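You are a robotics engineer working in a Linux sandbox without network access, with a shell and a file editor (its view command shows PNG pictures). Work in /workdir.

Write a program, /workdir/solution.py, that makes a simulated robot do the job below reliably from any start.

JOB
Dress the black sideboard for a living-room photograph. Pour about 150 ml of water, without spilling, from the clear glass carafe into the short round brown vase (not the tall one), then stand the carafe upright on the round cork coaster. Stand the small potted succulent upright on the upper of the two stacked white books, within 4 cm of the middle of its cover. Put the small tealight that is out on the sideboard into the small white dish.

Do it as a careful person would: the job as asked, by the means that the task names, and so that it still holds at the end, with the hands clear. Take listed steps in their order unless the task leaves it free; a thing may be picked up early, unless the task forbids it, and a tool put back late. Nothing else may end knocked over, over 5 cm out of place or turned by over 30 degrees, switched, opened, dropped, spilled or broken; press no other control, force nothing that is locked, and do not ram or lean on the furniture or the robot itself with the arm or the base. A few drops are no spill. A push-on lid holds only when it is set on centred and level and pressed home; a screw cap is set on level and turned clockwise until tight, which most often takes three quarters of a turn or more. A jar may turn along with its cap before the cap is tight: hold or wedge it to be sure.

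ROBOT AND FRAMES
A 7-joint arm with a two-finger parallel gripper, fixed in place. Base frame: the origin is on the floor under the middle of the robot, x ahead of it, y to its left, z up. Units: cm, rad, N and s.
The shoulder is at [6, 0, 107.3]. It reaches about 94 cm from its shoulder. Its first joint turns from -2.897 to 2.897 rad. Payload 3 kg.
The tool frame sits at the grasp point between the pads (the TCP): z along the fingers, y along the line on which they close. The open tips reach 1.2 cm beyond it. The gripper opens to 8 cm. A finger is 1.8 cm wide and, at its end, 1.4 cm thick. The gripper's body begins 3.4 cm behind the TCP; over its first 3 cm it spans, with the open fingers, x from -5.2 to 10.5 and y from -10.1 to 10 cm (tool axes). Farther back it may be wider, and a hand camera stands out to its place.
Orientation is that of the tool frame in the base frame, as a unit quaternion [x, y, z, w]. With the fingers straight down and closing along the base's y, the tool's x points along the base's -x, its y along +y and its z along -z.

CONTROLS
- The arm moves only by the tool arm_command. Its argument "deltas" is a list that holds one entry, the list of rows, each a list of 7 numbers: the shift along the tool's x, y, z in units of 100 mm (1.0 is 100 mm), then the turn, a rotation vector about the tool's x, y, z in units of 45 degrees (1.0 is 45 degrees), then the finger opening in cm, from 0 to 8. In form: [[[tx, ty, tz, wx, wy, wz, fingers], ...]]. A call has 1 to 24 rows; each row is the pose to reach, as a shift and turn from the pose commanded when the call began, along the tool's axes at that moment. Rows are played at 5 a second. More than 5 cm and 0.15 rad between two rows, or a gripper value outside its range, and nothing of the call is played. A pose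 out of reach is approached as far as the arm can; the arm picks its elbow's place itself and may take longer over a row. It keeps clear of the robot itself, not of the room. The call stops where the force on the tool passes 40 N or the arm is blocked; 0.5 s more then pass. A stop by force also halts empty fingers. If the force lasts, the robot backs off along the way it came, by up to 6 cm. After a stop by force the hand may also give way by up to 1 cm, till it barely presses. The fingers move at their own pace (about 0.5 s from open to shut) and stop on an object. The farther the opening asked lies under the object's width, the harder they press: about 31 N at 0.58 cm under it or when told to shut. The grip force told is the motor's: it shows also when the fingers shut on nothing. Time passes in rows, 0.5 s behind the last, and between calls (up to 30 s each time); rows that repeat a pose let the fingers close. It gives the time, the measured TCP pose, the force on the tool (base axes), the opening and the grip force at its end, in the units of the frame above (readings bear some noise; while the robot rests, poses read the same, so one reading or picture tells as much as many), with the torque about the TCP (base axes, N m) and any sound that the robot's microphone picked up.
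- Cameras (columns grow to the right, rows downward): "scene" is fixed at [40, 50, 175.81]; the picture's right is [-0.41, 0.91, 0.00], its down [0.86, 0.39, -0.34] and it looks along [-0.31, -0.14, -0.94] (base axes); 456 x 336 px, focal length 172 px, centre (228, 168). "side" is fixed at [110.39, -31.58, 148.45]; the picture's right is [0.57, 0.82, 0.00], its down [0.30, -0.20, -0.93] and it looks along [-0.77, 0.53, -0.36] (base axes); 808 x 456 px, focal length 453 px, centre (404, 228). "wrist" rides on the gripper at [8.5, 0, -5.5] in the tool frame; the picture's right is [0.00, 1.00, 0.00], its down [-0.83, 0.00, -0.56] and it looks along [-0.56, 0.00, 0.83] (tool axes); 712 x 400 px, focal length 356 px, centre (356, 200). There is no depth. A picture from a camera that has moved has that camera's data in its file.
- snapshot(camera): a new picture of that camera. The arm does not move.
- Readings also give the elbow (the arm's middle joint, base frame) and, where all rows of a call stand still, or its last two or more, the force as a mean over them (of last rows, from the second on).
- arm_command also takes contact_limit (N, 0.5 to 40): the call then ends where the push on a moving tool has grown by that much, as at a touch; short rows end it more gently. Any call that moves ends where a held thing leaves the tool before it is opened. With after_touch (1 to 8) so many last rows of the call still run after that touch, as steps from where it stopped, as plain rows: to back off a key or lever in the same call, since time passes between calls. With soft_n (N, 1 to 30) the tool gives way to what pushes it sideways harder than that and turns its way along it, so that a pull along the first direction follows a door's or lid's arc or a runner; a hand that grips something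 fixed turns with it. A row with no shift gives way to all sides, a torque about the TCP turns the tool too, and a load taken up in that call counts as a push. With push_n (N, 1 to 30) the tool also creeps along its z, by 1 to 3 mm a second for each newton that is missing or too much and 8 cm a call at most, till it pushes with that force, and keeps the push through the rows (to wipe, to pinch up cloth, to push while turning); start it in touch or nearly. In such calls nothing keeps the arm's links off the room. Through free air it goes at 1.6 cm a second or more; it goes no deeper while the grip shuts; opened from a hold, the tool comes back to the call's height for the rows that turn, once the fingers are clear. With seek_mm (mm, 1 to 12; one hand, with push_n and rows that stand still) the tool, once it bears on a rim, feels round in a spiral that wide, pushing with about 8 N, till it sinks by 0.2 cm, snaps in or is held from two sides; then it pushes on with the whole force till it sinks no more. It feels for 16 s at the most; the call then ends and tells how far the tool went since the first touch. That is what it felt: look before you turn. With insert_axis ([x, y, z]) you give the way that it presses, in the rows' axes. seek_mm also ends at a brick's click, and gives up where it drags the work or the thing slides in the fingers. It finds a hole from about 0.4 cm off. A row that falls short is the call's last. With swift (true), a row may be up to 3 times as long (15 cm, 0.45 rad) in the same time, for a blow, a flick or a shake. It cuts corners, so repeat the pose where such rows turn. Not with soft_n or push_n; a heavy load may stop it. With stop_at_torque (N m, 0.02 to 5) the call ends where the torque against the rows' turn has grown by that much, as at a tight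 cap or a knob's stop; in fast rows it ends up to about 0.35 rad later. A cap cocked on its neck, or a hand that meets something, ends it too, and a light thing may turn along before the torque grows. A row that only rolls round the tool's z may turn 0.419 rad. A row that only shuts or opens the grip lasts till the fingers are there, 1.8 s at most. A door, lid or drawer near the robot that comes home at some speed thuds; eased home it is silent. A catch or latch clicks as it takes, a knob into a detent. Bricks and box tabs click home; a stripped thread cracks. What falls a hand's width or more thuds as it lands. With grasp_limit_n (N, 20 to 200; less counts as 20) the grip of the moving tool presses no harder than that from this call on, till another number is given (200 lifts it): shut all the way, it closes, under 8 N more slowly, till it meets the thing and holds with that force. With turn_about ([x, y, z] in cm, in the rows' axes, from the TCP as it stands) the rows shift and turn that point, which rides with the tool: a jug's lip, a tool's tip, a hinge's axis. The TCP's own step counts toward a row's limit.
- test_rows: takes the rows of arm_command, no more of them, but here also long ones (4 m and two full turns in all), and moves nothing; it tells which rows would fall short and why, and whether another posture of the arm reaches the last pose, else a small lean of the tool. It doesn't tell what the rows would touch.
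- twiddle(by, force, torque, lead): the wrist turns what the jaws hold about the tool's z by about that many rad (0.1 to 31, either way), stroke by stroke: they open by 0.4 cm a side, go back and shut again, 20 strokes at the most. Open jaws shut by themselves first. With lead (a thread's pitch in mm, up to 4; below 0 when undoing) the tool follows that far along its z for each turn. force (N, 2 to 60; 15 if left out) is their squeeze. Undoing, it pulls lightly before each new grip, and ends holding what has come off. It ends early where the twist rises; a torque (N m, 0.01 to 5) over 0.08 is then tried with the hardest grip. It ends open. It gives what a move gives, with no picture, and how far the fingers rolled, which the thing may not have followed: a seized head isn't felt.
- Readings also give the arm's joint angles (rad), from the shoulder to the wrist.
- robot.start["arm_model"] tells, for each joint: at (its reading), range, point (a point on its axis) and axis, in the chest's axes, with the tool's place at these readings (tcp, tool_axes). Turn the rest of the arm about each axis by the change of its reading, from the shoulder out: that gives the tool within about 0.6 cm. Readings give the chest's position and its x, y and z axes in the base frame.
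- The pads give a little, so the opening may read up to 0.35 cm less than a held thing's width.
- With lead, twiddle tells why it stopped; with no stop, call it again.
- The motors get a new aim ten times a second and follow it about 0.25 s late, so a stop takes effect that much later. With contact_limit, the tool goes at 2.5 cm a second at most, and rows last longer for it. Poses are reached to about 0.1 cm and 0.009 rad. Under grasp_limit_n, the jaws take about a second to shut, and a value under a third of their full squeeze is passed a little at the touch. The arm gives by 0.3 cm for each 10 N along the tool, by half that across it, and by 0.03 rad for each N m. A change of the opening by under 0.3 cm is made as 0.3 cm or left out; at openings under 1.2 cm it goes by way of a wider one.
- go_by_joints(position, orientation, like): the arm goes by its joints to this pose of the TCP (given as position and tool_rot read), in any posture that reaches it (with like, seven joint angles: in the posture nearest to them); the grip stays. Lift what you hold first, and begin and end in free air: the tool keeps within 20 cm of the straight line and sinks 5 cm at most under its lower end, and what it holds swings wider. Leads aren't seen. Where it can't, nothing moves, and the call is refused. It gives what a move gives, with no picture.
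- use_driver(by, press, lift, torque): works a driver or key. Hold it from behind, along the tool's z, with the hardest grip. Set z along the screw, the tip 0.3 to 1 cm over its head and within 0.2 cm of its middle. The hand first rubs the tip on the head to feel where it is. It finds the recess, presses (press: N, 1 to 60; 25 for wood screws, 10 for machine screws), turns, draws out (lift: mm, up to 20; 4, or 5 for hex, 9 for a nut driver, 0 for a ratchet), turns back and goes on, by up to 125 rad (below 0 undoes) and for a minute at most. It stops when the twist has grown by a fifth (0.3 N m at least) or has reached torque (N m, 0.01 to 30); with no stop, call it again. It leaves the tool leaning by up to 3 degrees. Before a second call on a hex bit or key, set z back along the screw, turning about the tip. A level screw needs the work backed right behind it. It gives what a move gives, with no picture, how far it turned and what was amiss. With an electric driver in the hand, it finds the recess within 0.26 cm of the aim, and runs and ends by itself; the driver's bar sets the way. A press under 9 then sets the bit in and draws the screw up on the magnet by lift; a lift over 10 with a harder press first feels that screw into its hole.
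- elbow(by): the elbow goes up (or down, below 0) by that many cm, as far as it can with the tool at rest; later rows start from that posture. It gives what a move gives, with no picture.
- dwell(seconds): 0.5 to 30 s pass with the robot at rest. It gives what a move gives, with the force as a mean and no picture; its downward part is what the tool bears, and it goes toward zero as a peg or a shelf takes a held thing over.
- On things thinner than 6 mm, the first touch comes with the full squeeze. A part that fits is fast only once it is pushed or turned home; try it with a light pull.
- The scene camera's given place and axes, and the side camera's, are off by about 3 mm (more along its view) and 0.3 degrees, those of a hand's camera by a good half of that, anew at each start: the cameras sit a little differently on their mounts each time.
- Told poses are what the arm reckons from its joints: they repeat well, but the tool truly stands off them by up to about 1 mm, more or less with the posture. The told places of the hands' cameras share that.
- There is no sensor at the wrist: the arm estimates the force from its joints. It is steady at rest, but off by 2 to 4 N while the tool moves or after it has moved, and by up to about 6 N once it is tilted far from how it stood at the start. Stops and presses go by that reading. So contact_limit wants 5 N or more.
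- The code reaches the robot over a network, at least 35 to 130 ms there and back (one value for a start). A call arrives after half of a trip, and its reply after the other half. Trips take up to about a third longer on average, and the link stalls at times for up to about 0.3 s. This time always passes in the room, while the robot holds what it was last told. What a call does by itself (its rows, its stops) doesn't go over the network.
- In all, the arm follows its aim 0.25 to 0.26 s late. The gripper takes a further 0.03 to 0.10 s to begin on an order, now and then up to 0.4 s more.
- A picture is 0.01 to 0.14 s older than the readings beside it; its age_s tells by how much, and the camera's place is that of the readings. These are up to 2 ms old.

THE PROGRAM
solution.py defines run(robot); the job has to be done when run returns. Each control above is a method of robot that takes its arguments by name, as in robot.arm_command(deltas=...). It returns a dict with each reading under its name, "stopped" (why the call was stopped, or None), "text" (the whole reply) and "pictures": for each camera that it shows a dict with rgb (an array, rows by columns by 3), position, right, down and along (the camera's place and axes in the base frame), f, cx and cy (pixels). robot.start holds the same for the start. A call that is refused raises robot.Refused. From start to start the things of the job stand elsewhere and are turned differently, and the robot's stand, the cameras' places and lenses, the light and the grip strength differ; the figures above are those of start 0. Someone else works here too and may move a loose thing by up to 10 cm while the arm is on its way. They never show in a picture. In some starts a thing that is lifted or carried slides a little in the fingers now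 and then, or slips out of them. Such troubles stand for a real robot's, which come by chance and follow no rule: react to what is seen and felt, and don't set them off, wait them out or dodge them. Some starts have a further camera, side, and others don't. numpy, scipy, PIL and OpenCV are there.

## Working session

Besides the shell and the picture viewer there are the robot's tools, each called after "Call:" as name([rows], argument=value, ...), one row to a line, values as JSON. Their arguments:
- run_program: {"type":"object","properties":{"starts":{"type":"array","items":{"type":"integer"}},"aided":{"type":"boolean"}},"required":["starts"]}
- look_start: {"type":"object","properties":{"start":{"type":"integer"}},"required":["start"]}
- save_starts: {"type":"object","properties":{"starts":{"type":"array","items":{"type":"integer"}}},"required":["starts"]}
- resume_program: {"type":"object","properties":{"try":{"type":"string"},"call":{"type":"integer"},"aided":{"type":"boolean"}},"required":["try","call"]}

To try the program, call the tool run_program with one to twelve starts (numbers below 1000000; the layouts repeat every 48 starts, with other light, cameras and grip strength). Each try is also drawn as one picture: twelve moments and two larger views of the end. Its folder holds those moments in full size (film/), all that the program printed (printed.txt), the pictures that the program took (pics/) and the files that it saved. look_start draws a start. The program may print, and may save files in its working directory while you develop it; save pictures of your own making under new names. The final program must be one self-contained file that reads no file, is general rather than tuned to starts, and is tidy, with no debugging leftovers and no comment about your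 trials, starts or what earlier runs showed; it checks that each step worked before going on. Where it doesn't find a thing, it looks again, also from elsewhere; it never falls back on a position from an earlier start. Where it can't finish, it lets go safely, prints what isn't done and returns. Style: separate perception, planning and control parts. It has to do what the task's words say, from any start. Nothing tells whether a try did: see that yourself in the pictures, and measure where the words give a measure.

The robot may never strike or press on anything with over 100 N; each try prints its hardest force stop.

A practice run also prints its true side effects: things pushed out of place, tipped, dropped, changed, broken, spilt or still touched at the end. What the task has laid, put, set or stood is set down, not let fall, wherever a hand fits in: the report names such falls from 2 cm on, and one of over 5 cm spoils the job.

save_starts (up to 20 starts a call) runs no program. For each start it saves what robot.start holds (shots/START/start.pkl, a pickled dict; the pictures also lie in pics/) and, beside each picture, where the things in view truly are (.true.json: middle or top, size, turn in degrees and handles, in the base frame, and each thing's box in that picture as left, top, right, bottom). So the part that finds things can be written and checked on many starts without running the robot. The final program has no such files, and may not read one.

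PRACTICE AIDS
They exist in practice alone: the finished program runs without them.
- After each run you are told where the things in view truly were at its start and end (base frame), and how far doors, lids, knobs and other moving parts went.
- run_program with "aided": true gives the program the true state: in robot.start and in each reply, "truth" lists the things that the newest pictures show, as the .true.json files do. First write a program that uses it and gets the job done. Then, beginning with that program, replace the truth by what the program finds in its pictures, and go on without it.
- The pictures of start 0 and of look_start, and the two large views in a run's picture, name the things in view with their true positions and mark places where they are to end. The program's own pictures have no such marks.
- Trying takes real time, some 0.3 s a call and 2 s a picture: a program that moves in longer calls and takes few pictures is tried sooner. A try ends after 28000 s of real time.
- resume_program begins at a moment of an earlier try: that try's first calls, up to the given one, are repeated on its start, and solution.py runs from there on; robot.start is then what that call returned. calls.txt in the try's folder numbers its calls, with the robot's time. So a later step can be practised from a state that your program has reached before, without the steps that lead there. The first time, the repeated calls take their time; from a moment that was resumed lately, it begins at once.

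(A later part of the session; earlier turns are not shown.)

```bash
cd /workdir && cat src/b_perc.py
```

```text
# ======================================================================================
# Perception
# ======================================================================================

# Ranges of log brightness, log red/green and log green/blue, relative to the sideboard's top.
COLOURS = {
    "white": [(1.05, 2.6), (-0.15, -0.01), (-0.02, 0.17)],
    "cream": [(0.95, 2.2), (-0.09, 0.02), (0.21, 0.40)],
    "leaf": [(-0.5, 1.3), (-0.60, -0.24), (0.12, 0.40)],
    "cork": [(0.55, 1.5), (0.11, 0.30), (0.34, 0.70)],
    "brown": [(-0.1, 0.8), (0.01, 0.16), (0.20, 0.60)],
    "dark brown": [(-0.9, 0.4), (0.01, 0.30), (0.06, 0.20)],
    "glass": [(0.45, 0.95), (-0.10, 0.00), (0.04, 0.15)],
}
COLOUR_SOFTNESS = (0.15, 0.03, 0.035)
# The left finger in the wrist picture, fully open: its outline and the border of its dark pad.
FINGER_OUTLINE = np.array([(30, 400), (112, 340), (148, 289), (222, 291), (230, 335), (214, 400)], float)
PAD_BORDERS = (((171.0, 302.0), (146.0, 348.0)), ((151.0, 353.0), (169.5, 388.0)))
PAD_DEPTH = 8.5
RIM_RADII = (3.9, 4.1)  # inner and outer edge of the carafe's mouth
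# The succulent's outer leaves: degrees from a narrow side of the rosette, and length.
OUTER_LEAVES = ((6, 4.15), (58, 4.5), (91, 3.95), (143, 4.35), (195, 4.7), (228, 4.05), (280, 4.45), (313, 3.85))


class View:
    """One picture with its camera."""

    def __init__(self, picture, shift=np.zeros(3), opening=None):
        self.rgb = np.asarray(picture["rgb"])
        self.axes = np.array([picture["right"], picture["down"], picture["along"]], float)
        self.eye = np.asarray(picture["position"], float) + shift @ self.axes
        self.f = picture["f"]
        self.centre = np.array([picture["cx"], picture["cy"]], float) - 0.5
        self.on_wrist = opening is not None
        self.free = np.ones(self.rgb.shape[:2], np.uint8)
        self.reference = np.log(np.array([50.5, 45.8, 48.8], np.float32))
        if self.on_wrist:
            left = FINGER_OUTLINE + [(OPEN - opening) / 2 * self.f / PAD_DEPTH, 0]
            for outline in (left, left * [-1, 1] + [2 * self.centre[0], 0]):
                cv2.fillPoly(self.free, [np.int32(outline - shift[:2] * self.f / PAD_DEPTH)], 0)

    def reduced(self, factor):
        small = cv2.resize(self.rgb, None, fx=1 / factor, fy=1 / factor, interpolation=cv2.INTER_AREA)
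        cx, cy = (self.centre + 0.5) / factor
        return View(dict(zip(("right", "down", "along"), self.axes), rgb=small, position=self.eye,
                         f=self.f / factor, cx=cx, cy=cy))

    def project(self, points):
        local = (points - self.eye) @ self.axes.T
        depth = local[..., 2]
        pixels = self.centre + self.f * local[..., :2] / np.maximum(depth, 0.5)[..., None]
        return pixels, depth

    def cover(self, points):
        """Leave out the part of the picture that a convex body hides."""
        pixels, depth = self.project(points)
        if (depth > 0.5).sum() > 2:
            cv2.fillConvexPoly(self.free, cv2.convexHull(np.int32(pixels[depth > 0.5])), 0)

    def cover_balls(self, centres, radii):
        for pixel, depth, radius in zip(*self.project(centres), radii):
            if depth > radius:
                stretch = np.hypot(1, np.linalg.norm(pixel - self.centre) / self.f)
                cv2.circle(self.free, np.int32(pixel).tolist(), int(stretch * self.f * radius / depth), 0, -1)

    def lookup(self, points, hidden_from=None):
        """Row, column and visibility of points; `hidden_from` is a depth map of what stands in the way."""
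        pixels, depth = self.project(points)
        height, width = self.free.shape
        col, row = np.moveaxis(np.rint(pixels).astype(int), -1, 0)
        seen = (depth > 1) & (col > 1) & (col < width - 2) & (row > 1) & (row < height - 2)
        col, row = col.clip(0, width - 1), row.clip(0, height - 1)
        seen &= self.free[row, col] > 0
        if hidden_from is not None:
            seen &= depth < hidden_from[row, col]
        return row, col, seen

    def depth_map(self, things):
        depths = np.full(self.free.shape, np.inf, np.float32)
        slabs = []
        for thing in things:
            loops = thing.loops
            for lower, upper in zip(loops, loops[1:]):
                pixels, depth = self.project(np.vstack([lower, upper]))
                if depth.min() > 1:
                    slabs.append((np.percentile(depth, 25), cv2.convexHull(np.int32(pixels))))
        for depth, hull in sorted(slabs, key=lambda slab: -slab[0]):
            cv2.fillConvexPoly(depths, hull, float(depth))
        return cv2.erode(depths, np.ones((3, 3), np.uint8))

    @cached_property
    def log(self):
        return np.log(cv2.GaussianBlur(self.rgb.astype(np.float32), (0, 0), 0.8) + 6)

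    def balance(self, board):
        """Take the sideboard's top as the reference for brightness and colour cast."""
        row, col, seen = self.lookup(board.place(grid(*(BOARD_HALF - 1.5), 0.7)))
        samples = self.log[row[seen], col[seen]]
        if len(samples) > 100:
            level = samples.mean(1)
            bare = level < np.percentile(level, 15) + 0.45
            if np.median(level[bare]) < np.log(100):
                self.reference = np.median(samples[bare], 0)

    def membership(self, colour):
        red, green, blue = cv2.split(self.log - self.reference)
        result = np.ones(red.shape, np.float32)
        features = ((red + green + blue) / 3, red - green, green - blue)
        for value, (low, high), soft in zip(features, COLOURS[colour], COLOUR_SOFTNESS):
            result *= np.clip(1 + np.minimum(value - low, high - value) / soft, 0, 1)
        return result

    @cached_property
    def gradient_products(self):
        image = cv2.GaussianBlur(np.sqrt(self.rgb.astype(np.float32) + 6), (0, 0), 0.9)
        gx, gy = (cv2.Sobel(image, -1, *order, scale=1 / 8) for order in ((1, 0), (0, 1)))
        return [product.mean(2) for product in (gx * gx, gx * gy, gy * gy)]

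    def edge_strength(self, pixels, normals, half_at=0.15):
        """From 0 to 1: how clearly edges run through the pixels, across the given normals."""
        at = [pixels[..., 1], pixels[..., 0]]
        xx, xy, yy = (map_coordinates(product, at, order=1, mode="nearest") for product in self.gradient_products)
        nx, ny = normals[..., 0], normals[..., 1]
        across = np.maximum(xx * nx * nx + 2 * xy * nx * ny + yy * ny * ny, 0)
        contrast = np.maximum(np.sqrt(across) - 1.5 * np.sqrt(np.maximum(xx + yy - across, 0)), 0)
        return contrast / (contrast + half_at)

    def trace(self, polygon, spacing=0.7):
        """Points along a closed polygon, with their normals in the picture."""
        closed = np.vstack([polygon, polygon[:1]])
        run = np.r_[0, np.cumsum(np.linalg.norm(np.diff(closed, axis=0), axis=1))]
        at = np.linspace(0, run[-1], max(32, int(run[-1] / spacing)), endpoint=False) + 0.1
        points, ahead = (np.column_stack([np.interp(s, run, c) for c in closed.T]) for s in (at, at + 0.02))
        tangents = unit(self.project(ahead)[0] - self.project(points)[0] + 1e-9)
        return points, tangents[:, ::-1] * [1, -1]

    def outline(self, thing):
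        """The same along the edges that a thing shows to this camera."""
        if thing.shape.panels:
            parts = [self.trace(thing.place(corners)) for corners in thing.shape.panels]
            return tuple(np.vstack(part) for part in zip(*parts))
        loops, rim = thing.loops, thing.shape.rim
        hulls = []
        for lower, upper in zip(loops, loops[1:]):
            corners = np.vstack([lower, upper])
            pixels = np.float32(self.project(corners)[0])
            order = cv2.convexHull(pixels, returnPoints=False)[:, 0]
            hulls.append((corners[order], pixels[order]))
        parts = [self.trace(loops[-1])] if rim else []
        for corners, own in hulls:
            points, normals = self.trace(corners)
            beside = self.project(points)[0] + 0.3 * normals
            keep = points[:, 2] < loops[-1][0, 2] - 0.01 if rim else np.ones(len(points), bool)
            for _, other in hulls:
                if other is not own:
                    keep &= [cv2.pointPolygonTest(other, pixel, False) < 0 for pixel in beside.tolist()]
            parts.append((points[keep], normals[keep]))
        return tuple(np.vstack(part) for part in zip(*parts))


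def wrist_camera_shift(picture):
    """How far the wrist camera sits off its told place (right, down, along), judged by the open fingers."""
    grey = cv2.GaussianBlur(np.asarray(picture["rgb"], np.float32).mean(2), (0, 0), 1.0)
    offsets = grid(26, 26, 0.5)[:, :2]
    found = []
    for image in (grey, grey[:, ::-1]):
        score = np.ones(len(offsets))
        for start, end in PAD_BORDERS:
            x, y = np.moveaxis(np.linspace(start, end, 20) - 0.5 + offsets[:, None], -1, 0)
            light, dark = (map_coordinates(image, [y, x + d], order=1) for d in (-1.5, 1.5))
            score *= np.maximum((light - dark).mean(1), 0)
        if score.max() < 50:
            return np.zeros(3)
        found.append(offsets[score.argmax()])
    (left_u, left_v), (right_u, right_v) = found
    spread = picture["cx"] - np.mean(PAD_BORDERS, axis=(0, 1))[0]
    return -PAD_DEPTH / 2 * np.array([(left_u - right_u) / picture["f"], (left_v + right_v) / picture["f"],
                                      (left_u + right_u) / spread])


def find_board(views):
    """Fit the dark top of the sideboard, whose back and ends stand out against wall and floor."""
    reach = 170
    cells = grid(reach, reach, 1.0) + TOP * UP
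    total, count = np.zeros(len(cells)), np.zeros(len(cells))
    for view in views:
        level = view.log.mean(2)
        row, col, seen = view.lookup(cells)
        darkness = np.clip((np.percentile(level, 85) - level[row, col] - 0.85) / 0.25, -1, 1)
        total += seen * darkness
        count += seen
    dark = (total / (count + 0.3)).reshape(2 * reach + 1, -1)
    border = rectangle(*BOARD_HALF, 0, 30)
    border = border[border[:, 1] > 1 - BOARD_HALF[1]]
    outward = np.sign(border) * (np.abs(border) > np.r_[BOARD_HALF - 0.01, 1])
    area = grid(*(BOARD_HALF - 2), 6.0)

    def darkness_at(points, shifts, yaw):
        x, y, _ = np.moveaxis((points + shifts[:, None]) @ turn(UP * yaw).T, -1, 0)
        return map_coordinates(dark, [y + reach, x + reach], order=1).mean(1)

    def best(yaws, shifts_for, band):
        results = []
        for yaw in yaws:
            shifts = shifts_for(yaw)
            score = (darkness_at(area, shifts, yaw) + darkness_at(border - band * outward, shifts, yaw)
                     - darkness_at(border + band * outward, shifts, yaw))
            results.append((score.max(), yaw, turn(UP * yaw) @ shifts[score.argmax()]))
        return max(results, key=lambda result: result[0])

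    score, yaw, middle = best(np.radians(np.arange(-180, 180, 4)), lambda _: grid(60, 27, 3.0) + [0, 60, 0], 4.0)
    for span, step, band in ((4, 1.0, 2.0), (1, 0.25, 0.8)):
        score, yaw, middle = best(yaw + np.radians(np.arange(-span, span + step, step)),
                                  lambda a: grid(1.5 * span, span, step) + middle @ turn(UP * a), band)
    return sharpen_board(Board(middle + TOP * UP, yaw), views) if score > 0.7 else None


def sharpen_board(board, views):
    """Move the sideboard's back and ends onto the edges that the wrist camera shows."""
    shifts, fits = grid(3.0, 3.0, 0.25), []
    for yaw in board.yaw + np.radians(np.arange(-1.6, 1.7, 0.2)):
        turned = replace(board, yaw=yaw)
        score = -np.linalg.norm(shifts, axis=1) - 50 * abs(yaw - board.yaw)
        for view in (view for view in views if view.on_wrist):
            points, normals = view.trace(turned.place(rectangle(*BOARD_HALF, 0)), 1.5)
            moved, behind_front = points + shifts[:, None], turned.local(points)[:, 1] > 1 - BOARD_HALF[1]
            strength = view.edge_strength(view.project(moved)[0], normals, half_at=1.0)
            score += (strength * view.lookup(moved)[2] * behind_front).sum(1)
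        fits.append((score.max(), replace(turned, middle=board.middle + shifts[score.argmax()])))
    return max(fits, key=lambda fit: fit[0])[1]


class Finder:
    """Looks for one kind of thing in some views: by colour first, then by its outline."""

    def __init__(self, name, views, others):
        self.name, self.shape, self.views = name, SHAPES[name], views
        self.others = [thing for thing in others if thing.name != name]
        self.hidden = [view.depth_map([t for t in self.others if t.shape.height > 4]) for view in views]
        self.colour = [view.membership(self.shape.colour) for view in views]

    def colour_score(self, feet, yaw):
        means = []
        for spots in (self.shape.inside, self.shape.outside):
            points = feet[:, None] + spots @ turn(UP * yaw).T
            total, count = 0.0, 0.15
            for view, colour, hidden in zip(self.views, self.colour, self.hidden):
                row, col, seen = view.lookup(points, hidden)
                total = total + (colour[row, col] * seen).mean(1)
                count = count + seen.mean(1)
            means.append(total / count)
        return means[0] - 0.8 * means[1]

    def edge_score(self, thing, shifts, wrist_only):
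        total, count = np.zeros(len(shifts)), 0.15
        for view, hidden in zip(self.views, self.hidden):
            if (view.on_wrist or not wrist_only) and view.lookup(np.vstack(thing.loops))[2].any():
                points, normals = view.outline(thing)
                moved = points + shifts[:, None]
                seen = view.lookup(moved, hidden)[2]
                total += (view.edge_strength(view.project(moved)[0], normals) * seen).mean(1)
                count = count + seen.mean(1)
        return total / count

    def visibility(self, thing):
        """The share of the thing, and of its outline, that the best view shows."""
        spots, shares = thing.place(self.shape.inside), [0.0]
        for view, hidden in zip(self.views, self.hidden):
            share = view.lookup(spots, hidden)[2].mean()
            if share:
                shares.append(min(share, view.lookup(view.outline(thing)[0], hidden)[2].mean()))
        return max(shares)

    def colouring(self, fit):
        return self.colour_score(fit.foot[None], fit.yaw)[0]

    def merit(self, fit):
        return fit.quality + 0.5 * self.colouring(fit)

    def refine(self, thing, span, step, wrist_only=False):
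        shifts = grid(span, span, step)
        turns = np.linspace(-0.05, 0.05, 7) * span if self.shape.boxes else [0.0]
        fits = []
        for change in turns:
            turned = replace(thing, yaw=thing.yaw + change)
            score = self.edge_score(turned, shifts, wrist_only)
            fits.append(replace(turned, foot=thing.foot + shifts[score.argmax()], quality=score.max()))
        return max(fits, key=lambda fit: fit.quality)

    def polish(self, rough):
        fine = self.refine(self.refine(rough, 0.7, 0.14, True), 0.15, 0.03, True)
        return fine if fine.quality > 0.7 * rough.quality else rough

    def search(self, feet, yaws=(0.0,), guesses=()):
        """The best fit with its foot at or near one of `feet` or of some guesses, or None."""
        for other in self.others:
            if other.shape.height > 1.5:
                clear = (other.distance(feet + 2 * UP) > 0.5 * self.shape.radius) | (feet[:, 2] != other.foot[2])
                feet = feet[clear] if clear.any() else feet
        scores = np.array([self.colour_score(feet, yaw) for yaw in yaws])
        score, best_yaw = scores.max(0), np.asarray(yaws)[scores.argmax(0)]
        floor = max(0.1, 0.5 * score.max())
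        span, step = min(3.0, 0.55 * self.shape.radius), 0.4 if self.shape.boxes else min(0.25, self.shape.radius / 20)
        fits = [self.refine(guess, 1.2, min(step, 0.15)) for guess in guesses]
        while len(fits) < 4 and score.max() > floor:
            peak = score.argmax()
            fits.append(self.refine(Thing(self.name, feet[peak], best_yaw[peak]), span, step))
            score[np.linalg.norm(feet - feet[peak], axis=1) < 1.5 * span] = 0
        polished = map(self.polish, sorted(fits, key=self.merit, reverse=True))
        return next((fit for fit in polished if fit.quality > (0.3 if self.colouring(fit) > 0.1 else 0.42)), None)


def find_anywhere(name, views, board, others):
    shape = SHAPES[name]
    step = 2.0 if shape.boxes else min(1.5, 0.4 * shape.radius)
    feet = board.place(grid(*(BOARD_HALF - 0.5 * shape.radius), step))
    yaws = board.yaw + np.radians(np.arange(-90, 90, 10)) if shape.boxes else (0.0,)
    return Finder(name, views, others).search(feet, yaws)


def seated(name, feet, others):
    """Places for a thing's foot, brought to the height of the sideboard or of the thing's support."""
    feet = feet * [1, 1, 0] + TOP * UP
    for support in (other for other in others if other.name == GOES_ON.get(name)):
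        feet[support.distance(feet + (support.shape.height - 0.1) * UP) < 0, 2] += support.shape.seat
    return feet


def find_near(thing, views, board, others, radius=12):
    """A thing at or around the place where it is thought to be, or None."""
    step = 1.5 if thing.shape.boxes else min(1.0, 0.3 * thing.shape.radius)
    yaws = thing.yaw + np.radians(np.arange(-30, 31, 10)) if thing.shape.boxes else (0.0,)
    feet = thing.foot + grid(radius, radius, step)
    feet = seated(thing.name, np.vstack([thing.foot, feet[board.holds(feet, 0.5 * thing.shape.radius)]]), others)
    return Finder(thing.name, views, others).search(feet, yaws, [replace(thing, foot=feet[0])])


def find_moved(thing, views, board, others):
    """Where a thing is now, if the views show clearly that it has left its place; otherwise None."""
    finder = Finder(thing.name, views, others)
    if finder.visibility(thing) < 0.6:
        return None
    stayed = finder.refine(thing, 1.2, 0.2)
    if stayed.quality > 0.6 and finder.merit(stayed) > 0.85:
        return None
    new = find_near(thing, views, board, others)
    moved = new and np.linalg.norm(new.foot - thing.foot) > 2 and finder.visibility(new) > 0.5 \
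        and finder.merit(new) > finder.merit(stayed) + 0.2
    return new if moved else None


def mouth_in_view(vase, view):
    """Whether a close picture shows the rim of the vase's mouth where it is expected."""
    points, normals = view.trace(vase.loops[-1], 0.25)
    moved = points + grid(1.0, 1.0, 0.05)[:, None]
    seen = view.lookup(moved)[2]
    return ((view.edge_strength(view.project(moved)[0], normals) * seen).sum(1) / (seen.sum(1) + 8)).max() > 0.33


def align_with_leaves(succulent, views):
    """The succulent with its yaw across a narrow side of the rosette, judged by the outline of its leaves."""
    degrees, radii = np.arange(360), np.arange(3.45, 4.7, 0.08)[:, None]
    pattern = np.max([length - 0.055 * np.abs(wrap(degrees - angle, 360)) for angle, length in OUTER_LEAVES], 0) > radii
    pattern = pattern - pattern.mean(1, keepdims=True)
    points = succulent.foot + radii[..., None] * heading(np.radians(degrees)) + 7.2 * UP
    score = np.zeros(360)
    for view in views:
        row, col, seen = view.lookup(points)
        red, green, _ = np.moveaxis(view.log[row, col] - view.reference, -1, 0)
        leaf = np.clip((green - red - 0.15) / 0.15, 0, 1)
        leaf = (leaf - (leaf * seen).sum(1, keepdims=True) / (seen.sum(1, keepdims=True) + 1)) * seen
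        spectrum = (np.fft.rfft(leaf) * np.fft.rfft(pattern).conj()).sum(0)
        spectrum[:3] = 0
        sight = view.eye - succulent.foot
        score += np.fft.irfft(spectrum) * unit(sight)[2] ** 4 * view.f / np.linalg.norm(sight)
    return replace(succulent, yaw=np.radians(score.argmax()))


def rim_offset(view, position, frame, grip):
    """How far the held carafe's rim lies from where the grip would have it, in the carafe's axes; or None."""
    rim = np.array([ring(radius, SHAPES["carafe"].height, 72) for radius in RIM_RADII])

    def score(offsets, level):
        pixels = level.project(position + grip.in_tool(rim + offsets[:, None, None]) @ frame.T)[0]
        normals = unit(np.roll(pixels, 1, 2) - np.roll(pixels, -1, 2))[..., ::-1] * [1, -1]
        within = ((pixels > 0) & (pixels < level.free.shape[::-1])).all(3)
        return (level.edge_strength(pixels, normals) * within).mean((1, 2)) / (0.7 * within.mean((1, 2)) + 0.3)

    offsets = np.mgrid[-1:2:0.2, -0.6:0.7:0.2, -4.4:1.1:0.2].reshape(3, -1).T
    around = np.mgrid[-1:2, -1:2, -1:2].reshape(3, -1).T
    for factor, step in ((8, 0.1), (4, 0.05), (2, 0.025)):
        best = offsets[np.argsort(-score(offsets, view.reduced(factor)))[:100]]
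        offsets = np.unique((best[:, None] + step * around).reshape(-1, 3).round(3), axis=0)
    scores = score(offsets, view)
    return offsets[scores.argmax()] if scores.max() > 0.12 else None


class PourGauge:
    """Estimates the water poured. The arm weighs well only between two moves, so a flow model bridges the moves."""
    COUNT = 30000

    def __init__(self, time, random):
        self.time, self.random = time, random
        self.excess = random.uniform(-750, 0, self.COUNT)  # ml above what the tilted carafe can hold
        self.per_degree = random.normal(28, 2.5, self.COUNT)
        self.ease = random.lognormal(np.log(0.045), 0.25, self.COUNT)  # the flow is ease * excess ** 1.5
        self.total = np.zeros(self.COUNT)
        self.residuals = []

    def outflow(self, seconds):
        excess = np.maximum(self.excess, 1e-9)
        return excess - (excess ** -0.5 + self.ease * seconds / 2) ** -2

    def advance(self, time):
        out = self.outflow(max(time - self.time, 0))
        self.time, self.total, self.excess = time, self.total + out, self.excess - out

    def weights(self):
        misfit = np.var(self.residuals, axis=0) * len(self.residuals) / 1.8 ** 2
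        weights = np.exp((misfit.min() - misfit) / 2)
        return weights / weights.sum()

    def weighed(self, time, upward_force):
        self.advance(time)
        self.residuals.append(upward_force / 0.00981 - self.total)

    def tilted(self, time, degrees):
        self.advance(time)
        pick = self.random.choice(self.COUNT, self.COUNT, p=self.weights())
        self.per_degree = self.per_degree[pick] + self.random.normal(0, 0.7, self.COUNT)
        self.ease = self.ease[pick] * self.random.lognormal(0, 0.05, self.COUNT)
        surprise = 5 * self.random.standard_t(2, self.COUNT)
        self.excess = self.excess[pick] + degrees * self.per_degree + np.minimum(surprise, 40)
        self.total, self.residuals = self.total[pick], []

    def poured(self, seconds_ahead=0.0):
        """Millilitres poured by now, or by some time later if the tilt stays."""
        return self.weights() @ (self.total + self.outflow(seconds_ahead))
```

```bash
cd /workdir && cat src/c_plan.py
```

```text
# ======================================================================================
# Planning
# ======================================================================================

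# Balls round the gripper's body, its camera and the last link: centre in the tool frame, and radius.
HAND_BALLS = np.array(
    [(0, y, -8.0, 3.0) for y in np.linspace(-7.4, 7.4, 6)]
    + [(0, y, -5.3, 2.2) for y in np.linspace(-8.2, 8.2, 6)]
    + [(a * x, b * y, z, radius) for a in (-1, 1) for b in (-1, 1)
       for x, y, z, radius in ((1.9, 9.2, -9.5, 1.2), (1.1, 9.2, -4.6, 1.2), (1.8, 7.0, -12.3, 2.1))]
    + [(-4.2, y, z, 1.4) for y in (-1.2, 1.2) for z in (-5.6, -7.2)]
    + [(9.2, -0.9, -6.6, 1.9), (9.2, 0.9, -6.6, 1.9), (5.5, 0, -8.3, 1.5)]
    + [(0, 0, z, 4.7) for z in (-12.5, -15.5, -19, -22, -25)])
ARM_RADII = np.array([8.0, 8.0, 8.5, 8.5, 7.5, 7.5, 5.5, 5.2, 5.1, 5.2, 5.3])
POSTS = (((6, 0), 9.0, 116.0), ((-16, 17), 4.0, 150.0))  # the robot's base and mast: axis, radius, top
HEAD, HEAD_RADIUS = np.array([-14.0, 17.0, 155.0]), 11.0
WALLS = BOARD_HALF + [13.0, 2.4]  # from the middle of the sideboard, along and across it
FAR = 12.0               # a clearance beyond which nothing matters
STRAIGHT_ELBOW = 0.5     # reading of the fourth joint at full stretch
TURN_RADIUS = 32.0       # a turn of one radian takes as long as a shift by this much

HELD_WIDTHS = {"carafe": (6.3, 7.4), "succulent": (7.4, 7.87), "tealight": (3.2, 4.1)}  # openings of a sound grip
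LOOK_TILT, READY_TILT, LAST_TILT = np.radians([58, 70, 102])


class Kinematics:
    """The arm's geometry, for many postures at once."""

    def __init__(self, start):
        model, chest = start["arm_model"], np.array(start["chest position"], float)
        self.reference = np.array(model["at"])
        self.axes, self.points = unit(model["axis"]), np.array(model["point"]) + chest
        self.low, self.high = np.array(model["range"]).T
        self.low[3] = STRAIGHT_ELBOW
        self.tcp = np.array(model["tcp"]) + chest
        self.frame = Rotation.from_matrix(np.array(model["tool_axes"]).T).as_matrix()
        self.shoulder = self.points[1]

    def chain(self, joints):
        """Tool positions, tool frames, joint points and joint axes."""
        change = np.atleast_2d(joints) - self.reference
        rotation, shift = np.tile(np.eye(3), (len(change), 1, 1)), np.zeros((len(change), 3))
        points, axes = np.empty((2, len(change), 7, 3))
        for j, angle in enumerate(change.T[..., None, None]):
            points[:, j], axes[:, j] = rotation @ self.points[j] + shift, rotation @ self.axes[j]
            cross = np.cross(np.eye(3), self.axes[j])
            rotation = rotation @ (np.eye(3) + np.sin(angle) * cross + (1 - np.cos(angle)) * (cross @ cross))
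            shift = points[:, j] - rotation @ self.points[j]
        return rotation @ self.tcp + shift, rotation @ self.frame, points, axes

    def solve(self, positions, frames, seeds, rounds=50):
        """Postures near the seeds that reach the poses, and whether they do."""
        joints = np.array(seeds, float)
        for left in range(rounds, -1, -1):
            tcp, frame, points, axes = self.chain(joints)
            error = np.hstack([(positions - tcp) / 30, rotvec_of(frames @ frame.transpose(0, 2, 1))])
            size = np.linalg.norm(error, axis=1)
            if left == 0 or size.max() < 1e-3:
                return joints, size < 4e-3
            rates = np.concatenate([np.cross(axes, tcp[:, None] - points) / 30, axes], 2)
            damping = (1e-4 + 0.02 * np.minimum(size, 1) ** 2)[:, None, None] * np.eye(6)
            step = (rates @ np.linalg.solve(rates.transpose(0, 2, 1) @ rates + damping, error[..., None]))[..., 0]
            step /= np.maximum(1, 2 * np.abs(step).max(1, keepdims=True))
            joints = np.clip(joints + step, self.low + 0.03, self.high - 0.03)

    def postures(self, positions, frames, count, random):
        """Elbow-up postures for the poses, with the index of the pose that each one reaches."""
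        index = np.repeat(np.arange(len(positions)), count)
        seeds = random.uniform([-0.9, -0.6, -0.9, 1.2, -2.0, 1.0, -3.0], [0.9, 1.0, 0.9, 2.6, 2.0, 2.8, 1.5],
                               (len(index), 7))
        seeds[::3, [0, 2, 4]] *= 0.2
        seeds[1::3, :3] *= 1.7
        seeds[:, 0] += bearing((positions[index] - self.shoulder).T)
        joints, reached = self.solve(positions[index], frames[index], seeds)
        return joints[reached], index[reached]

    def track(self, joints, positions, frames):
        """The postures that the arm takes along tool paths, and the indices of the paths that it can follow."""
        postures, alive = np.empty(positions.shape[:2] + (7,)), np.arange(len(joints))
        for step in range(positions.shape[1]):
            moved, reached = self.solve(positions[alive, step], frames[alive, step], joints, rounds=3)
            good = reached & (np.abs(moved - joints).max(1) < 0.5)
            alive, joints = alive[good], moved[good]
            postures[alive, step] = joints
            if not len(alive):
                break
        return postures[alive], alive

    def margin(self, joints):
        return np.minimum(joints - self.low, self.high - joints).min(-1)

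    def balls(self, joints):
        """Centres and radii of balls round the arm, from the shoulder to the wrist."""
        points, axes = self.chain(joints)[2:]
        shoulder, elbow, wrist = points[:, 1], points[:, 3], points[:, 4]
        upper, hinge, fore, side = axes[:, 2], axes[:, 3], axes[:, 4], axes[:, 5]
        arm = np.stack([shoulder + 13 * upper, shoulder + 22 * upper, elbow + 5 * hinge, elbow - 5 * hinge,
                        wrist - 29 * fore, wrist - 22 * fore, wrist - 15 * fore + 6 * side,
                        wrist - 7 * fore + 8 * side, wrist + 8.5 * side, wrist + 4 * side, wrist], 1)
        return arm, ARM_RADII


def overlook(kinematics, direction):
    """A posture high above everything, with the wrist camera facing outward."""
    position = kinematics.shoulder * [1, 1, 0] + 30 * heading(direction) + (TOP + 50) * UP
    seed = [[direction, -0.5, 0, 1.5, 0, 2.1, 0]]
    return kinematics.solve(position, tool_frame(direction, np.pi / 2, np.pi), seed)[0][0]


def carried(balls, positions, frames):
    """Centres and radii of balls that ride on the tool."""
    return positions[..., None, :] + balls[:, :3] @ np.swapaxes(frames, -1, -2), balls[:, 3]


def finger_balls(opening):
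    return np.array([(0, side * (opening / 2 + out), z, radius)
                     for side in (-1, 1) for out, z, radius in ((0.7, 0.2, 1.1), (1.2, -2.0, 1.5))])


@dataclass(frozen=True, eq=False)
class Room:
    """What the robot has to keep clear of."""
    board: Board
    things: list

    def without(self, *names):
        return Room(self.board, [thing for thing in self.things if thing.name not in names])

    def clearance(self, centres, radii, top=True):
        """The least gap between a set of balls and the walls, the things and, if asked, the sideboard."""
        local = self.board.local(centres)
        gap = np.minimum(WALLS[1] - local[..., 1], WALLS[0] - np.abs(local[..., 0]))
        if top:
            gap = np.minimum(gap, box_distance(local, *BOARD_HALF, 0))
        x, y, z = np.ascontiguousarray(np.moveaxis(centres, -1, 0))
        for thing in self.things:
            reach = radii + FAR + thing.shape.reach
            near = ((x - thing.foot[0]) ** 2 + (y - thing.foot[1]) ** 2 < reach ** 2) \
                & (z < thing.foot[2] + thing.shape.height + FAR + radii)
            gap[near] = np.minimum(gap[near], thing.distance(centres[near]))
        return np.minimum((gap - radii).min(-1), FAR)

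    def arm_clearance(self, kinematics, joints):
        """The same for whole postures, which also have to keep the forearm and the hand off the robot itself."""
        flat = joints.reshape(-1, 7)
        centres, radii = kinematics.balls(flat)
        own = np.minimum(own_clearance(centres[:, 2:], radii[2:]),
                         own_clearance(*carried(HAND_BALLS[::3], *kinematics.chain(flat)[:2])))
        return np.minimum(self.clearance(centres, radii), own).reshape(joints.shape[:-1])


def own_clearance(centres, radii):
    """The least gap between a set of balls and the robot's base, mast and head."""
    gap = np.linalg.norm(centres - HEAD, axis=-1) - HEAD_RADIUS
    for axis, radius, top in POSTS:
        beside = np.linalg.norm(centres[..., :2] - axis, axis=-1) - radius
        gap = np.minimum(gap, np.hypot(np.maximum(beside, 0), np.maximum(centres[..., 2] - top, 0)))
    return (gap - radii).min(-1)


def attitude(keys):
    """A key is a thing's foot, its yaw and its tilt about its own x; this gives the thing's axes."""
    yaw, tilt = keys[..., 3], keys[..., 4, None]
    left = heading(yaw + np.pi / 2)
    return np.stack([heading(yaw), left * np.cos(tilt) + UP * np.sin(tilt),
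                     UP * np.cos(tilt) - left * np.sin(tilt)], -1)


def shifted(key, shift):
    return key + np.r_[shift, 0, 0]


@dataclass(frozen=True, eq=False)
class Grip:
    """How the tool holds a thing: the TCP and the tool's axes in the thing's own frame."""
    name: str
    point: np.ndarray
    frame: np.ndarray
    opening: float = OPEN

    def poses(self, keys):
        axes = attitude(keys)
        return keys[..., :3] + axes @ self.point, axes @ self.frame

    def key_at(self, position, frame):
        axes = frame @ self.frame.T
        key = np.array([0, 0, 0, bearing(axes[:, 0]), np.arctan2(axes[2, 1], axes[2, 2])])
        return shifted(key, position - attitude(key) @ self.point)

    def backed_off(self, key, back, up=0.0):
        return shifted(key, up * UP - back * self.poses(key)[1][:, 2])

    def raised(self, key, rise):
        """Higher by `rise`; a hand that leans over the thing draws it up along the fingers at first."""
        fingers = self.poses(key)[1][:, 2]
        return self.backed_off(key, min(rise, 8) / -fingers[2], max(rise - 8, 0)) if fingers[2] < -0.5 \
            else shifted(key, rise * UP)

    def slid(self, offset):
        """The grip on the carafe after its rim has moved; sideways it can only have turned between the pads."""
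        offset = np.where(np.abs(offset) > [0.6, 0.27, 0.35], offset, 0)
        height = SHAPES[self.name].height
        turned = turn([-offset[1] / (height - self.point[2]), offset[0] / height, 0])
        return replace(self, point=(self.point - height * UP - offset) @ turned + height * UP,
                       frame=turned.T @ self.frame)

    def in_tool(self, points):
        return (points - self.point) @ self.frame

    @cached_property
    def load(self):
        """Balls round the held thing and the fingers on it, in the tool frame."""
        shape = SHAPES[self.name]
        size = min(0.4 * shape.radius, shape.height / 2)
        heights = np.linspace(size, shape.height - size, int(shape.height / 6) + 1)
        centres = np.vstack([ring(np.interp(z, *shape.profile.T) - size, z, 5) for z in heights])
        balls = np.column_stack([self.in_tool(centres), np.full(len(centres), 1.3 * size)])
        return np.vstack([balls, finger_balls(HELD_WIDTHS[self.name][1])])


CARAFE_GRIP = Grip("carafe", np.array([-0.3, 0, 20.0]), tool_frame(0, 0))  # level, round its waist


def grips_for(thing):
    """Ways to hold a thing: the grip, the yaws that it may be taken at, and a cost."""
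    def grip(height, pitch, roll, behind, opening=OPEN):
        return Grip(thing.name, np.array([-behind, 0, height]), tool_frame(0, np.radians(pitch), roll), opening)

    if thing.name == "carafe":
        return [(CARAFE_GRIP, np.radians(np.arange(0, 360, 15)), 0)]
    if thing.name == "succulent":
        # The pot is wider than the fingers open; the base of the rosette fits across its narrow sides.
        return [(grip(8.1, *lean), thing.yaw + np.radians(np.arange(0, 360, 45)), cost) for *lean, cost in
                ((90, np.pi, 0, 0), (90, np.pi, 0.7, 5), (82, np.pi, 0.5, 10), (82, 0, 0.5, 10))]
    return [(grip(height, *lean, opening=5.6), np.radians(np.arange(0, 360, 12)), cost) for height, *lean, cost in
            ((1.55, 90, np.pi, 0, 0), (1.65, 80, np.pi, 0.2, 2), (1.75, 71, np.pi, 0.4, 4), (1.7, 75, 0, 0.3, 4),
             (1.8, 63, np.pi, 0.55, 6), (1.8, 60, 0, 0.55, 6))]


def pour_key(vase, yaw, side, tilt, back=0.0, up=0.0):
    """The tilted carafe with its lip over the vase's mouth, or drawn back from there; side 1 pours to the right."""
    height, radius = SHAPES["carafe"].profile[-1]
    key = np.array([0, 0, 0, yaw, side * tilt])
    over_mouth = vase.shape.height + 2.7 + 5.2 * np.cos(tilt) + up
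    back += 0.7 + 2.5 * max(np.cos(tilt) - 0.15, 0)  # the gripper's lower end passes close by the vase's neck
    lip = vase.foot + over_mouth * UP + 1.5 * side * heading(yaw + np.pi / 2) - back * heading(yaw)
    return shifted(key, lip - attitude(key) @ [0, -side * radius, height])


def pour_stations(vase, yaw, side):
    """The carafe upright short of the vase, tilted so that the camera sees past it, and ready to pour."""
    return [pour_key(vase, yaw, side, 0.0, back=17, up=11), pour_key(vase, yaw, side, LOOK_TILT, back=17, up=5),
            pour_key(vase, yaw, side, READY_TILT, up=2)]


def spread(corners, counts):
    """Keys along straight pieces between the corners, without the first corner."""
    return np.vstack([a + (b - a) * np.arange(1, n + 1)[:, None] / n for a, b, n in zip(corners, corners[1:], counts)])


def legs(positions, frames, speed):
    """A tool path as rows, five a second, cut into calls that each speed up and slow down smoothly."""
    turns = Rotation.from_matrix(frames)
    lengths = np.maximum(np.linalg.norm(np.diff(positions, axis=0), axis=1),
                         TURN_RADIUS * (turns[:-1].inv() * turns[1:]).magnitude())
    run = np.r_[0, np.cumsum(5 * lengths / speed + 1e-6)]
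    calls = int(np.ceil(run[-1] / 21))
    rows = np.arange(1, np.ceil(run[-1] / calls) + min(3, int(run[-1])) + 1)
    pace = np.minimum(np.minimum(rows, rows[::-1]), 4)
    shares = (np.arange(calls)[:, None] + np.cumsum(pace) / pace.sum()) / calls
    return [(np.column_stack([np.interp(at, run, axis) for axis in positions.T]), Slerp(run, turns)(at).as_matrix())
            for at in np.minimum(shares, 1) * run[-1]]


@dataclass(frozen=True, eq=False)
class Route:
    """A way through the stages of handling one thing, as far as it has been planned."""
    grip: Grip
    first: np.ndarray   # posture at the beginning
    joints: np.ndarray  # posture at the end
    key: np.ndarray     # the thing at the end
    cost: float = 0.0
    stages: dict = field(default_factory=dict)  # what was chosen for "take", "pour" and "put"


def grouped(routes):
    """Routes by the key that they end at."""
    groups = {}
    for route in routes:
        groups.setdefault(tuple(route.key.round(3)), []).append(route)
    return [(group[0].key, group) for group in groups.values()]


def tightness(gaps):
    return np.maximum(1 - gaps / 4, 0) ** 2 + np.maximum(1 - gaps / 1.5, 0) ** 2


class Planner:
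    """Searches stage by stage for tool paths that the arm can follow without touching anything."""

    def __init__(self, kinematics, room, random):
        self.kinematics, self.room, self.random = kinematics, room, random

    def hand_gap(self, grip, keys, loaded=True, support=None):
        """The clearance of the hand, its fingers and what they hold."""
        poses, room = grip.poses(keys), self.room.without(grip.name)
        gaps = room.clearance(*carried(HAND_BALLS, *poses))
        for balls, when in ((grip.load, loaded), (finger_balls(grip.opening), np.logical_not(loaded))):
            if np.any(when):
                tips = room.without(support).clearance(*carried(balls, *poses), top=False)
                gaps = np.minimum(gaps, np.where(when, tips, FAR))
        return gaps

    def extend(self, options, keep, support=None, empty_steps=0):
        """The best of some options, each a route with its next choice, that choice's keys and its cost."""
        if not options:
            return []
        routes, choices, keys, costs = zip(*options)
        grip, keys = routes[0].grip, np.array(keys)
        postures, alive = self.kinematics.track(np.array([route.joints for route in routes]), *grip.poses(keys))
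        strain = np.maximum(1 - self.kinematics.margin(postures) / 0.35, 0) ** 2
        effort = np.array([routes[i].cost + costs[i] for i in alive]) + 3 * strain.max(1) + 3 * strain.mean(1) \
            + 0.2 * np.abs(np.diff(postures, axis=1)).max(2).sum(1)
        best, order, loaded = {}, np.argsort(effort), np.arange(keys.shape[1])[::-1] >= empty_steps
        for batch in (order[n:n + 40] for n in range(0, len(order), 40)):
            if sum(route.cost < effort[batch[0]] + 2 for route in best.values()) >= keep:
                break
            gaps = np.minimum(self.room.without(grip.name).arm_clearance(self.kinematics, postures[batch]),
                              self.hand_gap(grip, keys[alive[batch]], loaded, support))
            totals = effort[batch] + 4 * tightness(gaps).max(1) + 10 * tightness(gaps).mean(1)
            for n, gap, cost in zip(batch, gaps, totals):
                i, kind = alive[n], tuple(np.rint(postures[n, -1] / 0.5))
                free = gap.min() > 0.3 or (loaded[0] and gap.min() > -0.5 and gap[3:].min() > 0.3)
                if free and (kind not in best or cost < best[kind].cost):
                    best[kind] = replace(routes[i], joints=postures[n, -1], key=keys[i, -1], cost=cost,
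                                         stages={**routes[i].stages, **choices[i]})
        return sorted(best.values(), key=lambda route: route.cost)[:keep]

    def handle(self, thing, joints, rest):
        """The best whole route for a thing, or None; `rest` takes routes on from the grasp to their end."""
        found = []
        for grip, yaws, cost in grips_for(thing):
            if not any(route.cost < cost + 3 for route in found):
                found += rest(self.take(thing, grip, yaws, joints, cost))
        return min(found, key=lambda route: route.cost, default=None)

    def take(self, thing, grip, yaws, joints, cost):
        """Routes that come in on a thing; the stage is its keys at the stand-off, close by and at the grasp."""
        stand_offs = ((18, 3), (10, 14)) if thing.name == "carafe" else ((17, 0), (6, 6))
        grasps = np.array([np.r_[thing.foot, yaw, 0] for yaw in yaws])
        ways = [(grip.backed_off(key, *far), grip.backed_off(key, 6), key)
                for key in grasps[self.hand_gap(grip, grasps, loaded=False) > 0.3] for far in stand_offs]
        if not ways:
            return []
        options = []
        starts = grip.poses(np.array(ways)[:, 0])
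        for posture, i in zip(*self.kinematics.postures(*starts, 1500 // len(ways), self.random)):
            extra = cost + 2 * (i % 2) + 0.15 * np.abs(posture - joints).max()
            options.append((Route(grip, posture, posture, ways[i][0]), {"take": ways[i]},
                            spread(ways[i][:1] + ways[i], (1, 4, 3)), extra))
        return self.extend(options, keep=50 if thing.name == "carafe" else 16, empty_steps=8)

    def swing(self, grip, start, end, height, inward):
        """Keys that rise to a height above the top, swing round the shoulder, bent inward, and sink to the end."""
        ends = np.array([grip.raised(key, max(TOP + height - key[2], 0)) for key in (start, end)])
        out, share = (ends[:, :2] - self.kinematics.shoulder[:2]) @ [1, 1j], np.arange(1, 19) / 18
        arc = out[0] * (out[1] / out[0]) ** share
        arc *= 1 - inward * (1 - (2 * share - 1) ** 4) / np.abs(arc)
        across = spread(ends, (len(share),))
        across[:, :2] = np.column_stack([arc.real, arc.imag]) + self.kinematics.shoulder[:2]
        return np.vstack([spread((start, ends[0]), (3,)), across, spread((ends[1], end), (3,))])

    def swings(self, grip, start, end, support=None, keep=3):
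        """The lowest swings on which the hand is free, if possible above the sideboard, with their costs."""
        spare = 2 if grip.name == "carafe" else 0  # it may slide down as far as its rim
        ways = np.array([self.swing(grip, start, end, height + spare, inward)
                         for height in (3, 6, 10, 14, 22, 29) for inward in (0, 9, 18, -7)])
        gaps = self.hand_gap(grip, ways[:, 2:-2], support=support)
        beyond = ~self.room.board.holds(ways[..., :3], 2.0)
        length = np.linalg.norm(np.diff(ways[..., :3], axis=1), axis=2).sum(1)
        costs = 0.1 * (ways[..., 2].mean(1) - TOP) + 2 * beyond.mean(1) + 0.02 * length
        totals = (costs + 4 * tightness(gaps).max(1) + 10 * tightness(gaps).mean(1)).round(6)
        return [(ways[i], costs[i]) for i in np.unique(totals, return_index=True)[1] if gaps[i, 1:].min() > 0.3][:keep]

    def yaw_from_radial(self, key):
        return wrap(key[3] - bearing(key[:3] - self.kinematics.shoulder))

    def turned(self, start, foot, change):
        """The yaw at `foot` that lies `change` off what a plain swing from the start would give."""
        before, after = (bearing(point - self.kinematics.shoulder) for point in (start[:3], foot))
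        return start[3] + wrap(after - before) + change

    def pour(self, routes, vase):
        """Routes that go on through pouring; the stage is the way there, and the yaw and side to pour at."""
        if not routes:
            return []
        grip, pours = routes[0].grip, []
        for yaw in np.radians(np.arange(0, 360, 12)):
            for side in (-1, 1):
                stations = pour_stations(vase, yaw, side)
                keys = spread(stations + [pour_key(vase, yaw, side, LAST_TILT)] + stations[::-1], (5, 5, 3, 3, 5, 5))
                if self.hand_gap(grip, keys).min() > 1 \
                        and len(self.kinematics.postures(*grip.poses(keys[12:13]), 12, self.random)[0]):
                    pours.append((side, keys))
        options = []
        for start, group in grouped(routes):
            for side, keys in pours:
                change = self.yaw_from_radial(keys[-1]) - self.yaw_from_radial(start)
                keys = keys.copy()
                keys[:, 3] = yaw = self.turned(start, keys[-1, :3], change)
                for way, cost in self.swings(grip, start, keys[-1], keep=2):
                    options += [(route, {"pour": (way, yaw, side)}, np.vstack([way, keys]), cost) for route in group]
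        return self.extend(options, keep=30)

    def put(self, routes, spot, support, leeway=0.0):
        """Routes that go on to set the thing down and leave it; the stage is the way, the last key and the support."""
        options = []
        for start, group in grouped(routes):
            grip, ends = group[0].grip, []
            for change in np.radians(np.arange(-180, 181, 15)):
                shifts = np.vstack([np.zeros(3), ring(leeway, 0, 8)])
                keys = np.array([np.r_[spot + shift, self.turned(start, spot, change), 0] for shift in shifts])
                gaps = self.hand_gap(grip, keys, loaded=False, support=support)
                costs = 8 * tightness(gaps) + 2.5 * shifts.any(1)
                if gaps[costs.argmin()] > 0.3:
                    ends.append((costs.min() + 0.5 * abs(change), keys[costs.argmin()], 2.5 * (costs.argmin() > 0)))
            for _, end, aside in sorted(ends, key=lambda entry: entry[0])[:9]:
                over = grip.raised(end, 4)
                down_and_away = spread((over, end, grip.backed_off(end, 8)), (1, 3))
                for way, cost in self.swings(grip, start, over, support):
                    keys = np.vstack([way, down_and_away])
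                    options += [(route, {"put": (way, end, support)}, keys, cost + aside) for route in group]
        return self.extend(options, keep=1, support=support, empty_steps=4)

    def put_anywhere(self, route):
        """Routes that go on to set the thing on a free spot close by."""
        spots = self.room.board.place(grid(*(BOARD_HALF - 8), 4.0))
        spots = spots[self.room.clearance(spots[:, None] + UP, SHAPES[route.grip.name].radius, top=False) > 3]
        for spot in spots[np.argsort(np.linalg.norm(spots - route.key[:3], axis=1))][:40:4]:
            routes = self.put([route], spot, None)
            if routes:
                return routes
        return []

    def viewpoints(self, target, joints, name=None):
        """New postures from which the wrist camera sees a point, or the named thing there; the nearest first."""
        radial = bearing(target - self.kinematics.shoulder)
        positions, frames = [], []
        for steep in np.radians([85, 65, 48]):
            for yaw in radial + np.radians([0, -40, 40, -80, 80]):
                eye = target - 34 * tool_frame(yaw, steep)[:, 2]
                sight = np.linspace(target, eye, 12)[3:]
                if all(thing.distance(sight).min() > 2 for thing in self.room.without(name).things):
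                    for frame in (tool_frame(yaw, steep + CAMERA_TILT, np.pi), tool_frame(yaw, steep - CAMERA_TILT)):
                        positions.append(eye - frame @ CAMERA_AT)
                        frames.append(frame)
        postures = self.reachable(np.array(positions), np.array(frames), joints) if positions else []
        return [posture for posture in postures if np.linalg.norm(posture - joints) > 0.3]

    def reachable(self, positions, frames, joints):
        """A roomy posture for each of the poses that has one, the nearest first."""
        postures, index = self.kinematics.postures(positions, frames, 18, self.random)
        if not len(postures):
            return []
        good = (self.free_gap(postures) > 4) & (self.kinematics.margin(postures) > 0.12)
        chosen = {}
        for n in np.argsort(np.linalg.norm(postures - joints, axis=1) + 0.5 * np.abs(postures[:, 2])):
            if good[n]:
                chosen.setdefault(index[n], postures[n])
        return list(chosen.values())

    def free_gap(self, joints):
        """The clearance of postures with open, empty fingers."""
        hand = carried(np.vstack([HAND_BALLS, finger_balls(OPEN)]), *self.kinematics.chain(joints.reshape(-1, 7))[:2])
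        return np.minimum(self.room.arm_clearance(self.kinematics, joints),
                          self.room.clearance(*hand).reshape(joints.shape[:-1]))

    def travel(self, start, goal):
        """Postures through which the empty hand gets to the goal by its joints, or None."""
        ends, count = np.array([start, goal]), 150
        tcp, frame = self.kinematics.chain(ends)[:2]
        vias = []
        for n in (0, 1):
            rise, back, inward = self.random.uniform(0, [[28], [12], [0.3]], (3, count))[..., None]
            lifted = tcp[n] + rise * UP - back * frame[n, :, 2] + inward * (self.kinematics.shoulder - tcp[n]) * [1, 1, 0]
            postures = self.kinematics.solve(lifted, frame[n], np.tile(ends[n], (count, 1)), rounds=8)[0]
            postures[count // 2:] += self.random.normal(0, 0.3, (count - count // 2, 7))
            vias.append(np.vstack([ends[n], np.clip(postures, self.kinematics.low + 0.1, self.kinematics.high - 0.1)]))
        vias[0][1::5], vias[1][2::5] = start, goal
        ways = [(start, first, second, goal) for first, second in zip(*vias)]
        paths = np.array([spread(way, (8, 26, 8)) for way in ways])
        gaps, (start_gap, goal_gap) = self.free_gap(paths), self.free_gap(ends)
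        to_start, to_goal = (np.linalg.norm(paths - end, axis=2) for end in ends)
        needed = np.minimum(3, np.minimum(start_gap - 0.5 + 4 * to_start, goal_gap - 0.5 + 4 * to_goal))
        steps = np.linalg.norm(np.diff(paths, axis=1, prepend=paths[:, :1]), axis=2)
        cost = np.where((gaps > needed).all(1), (steps * (1 + 8 * (1 - gaps / FAR) ** 2)).sum(1), np.inf)
        cost[0] -= 0.4
        if not np.isfinite(cost.min()):
            return None
        way = ways[cost.argmin()]
        return spread(way, [int(np.ceil(np.abs(b - a).max() / 1.1)) for a, b in zip(way, way[1:])])
```

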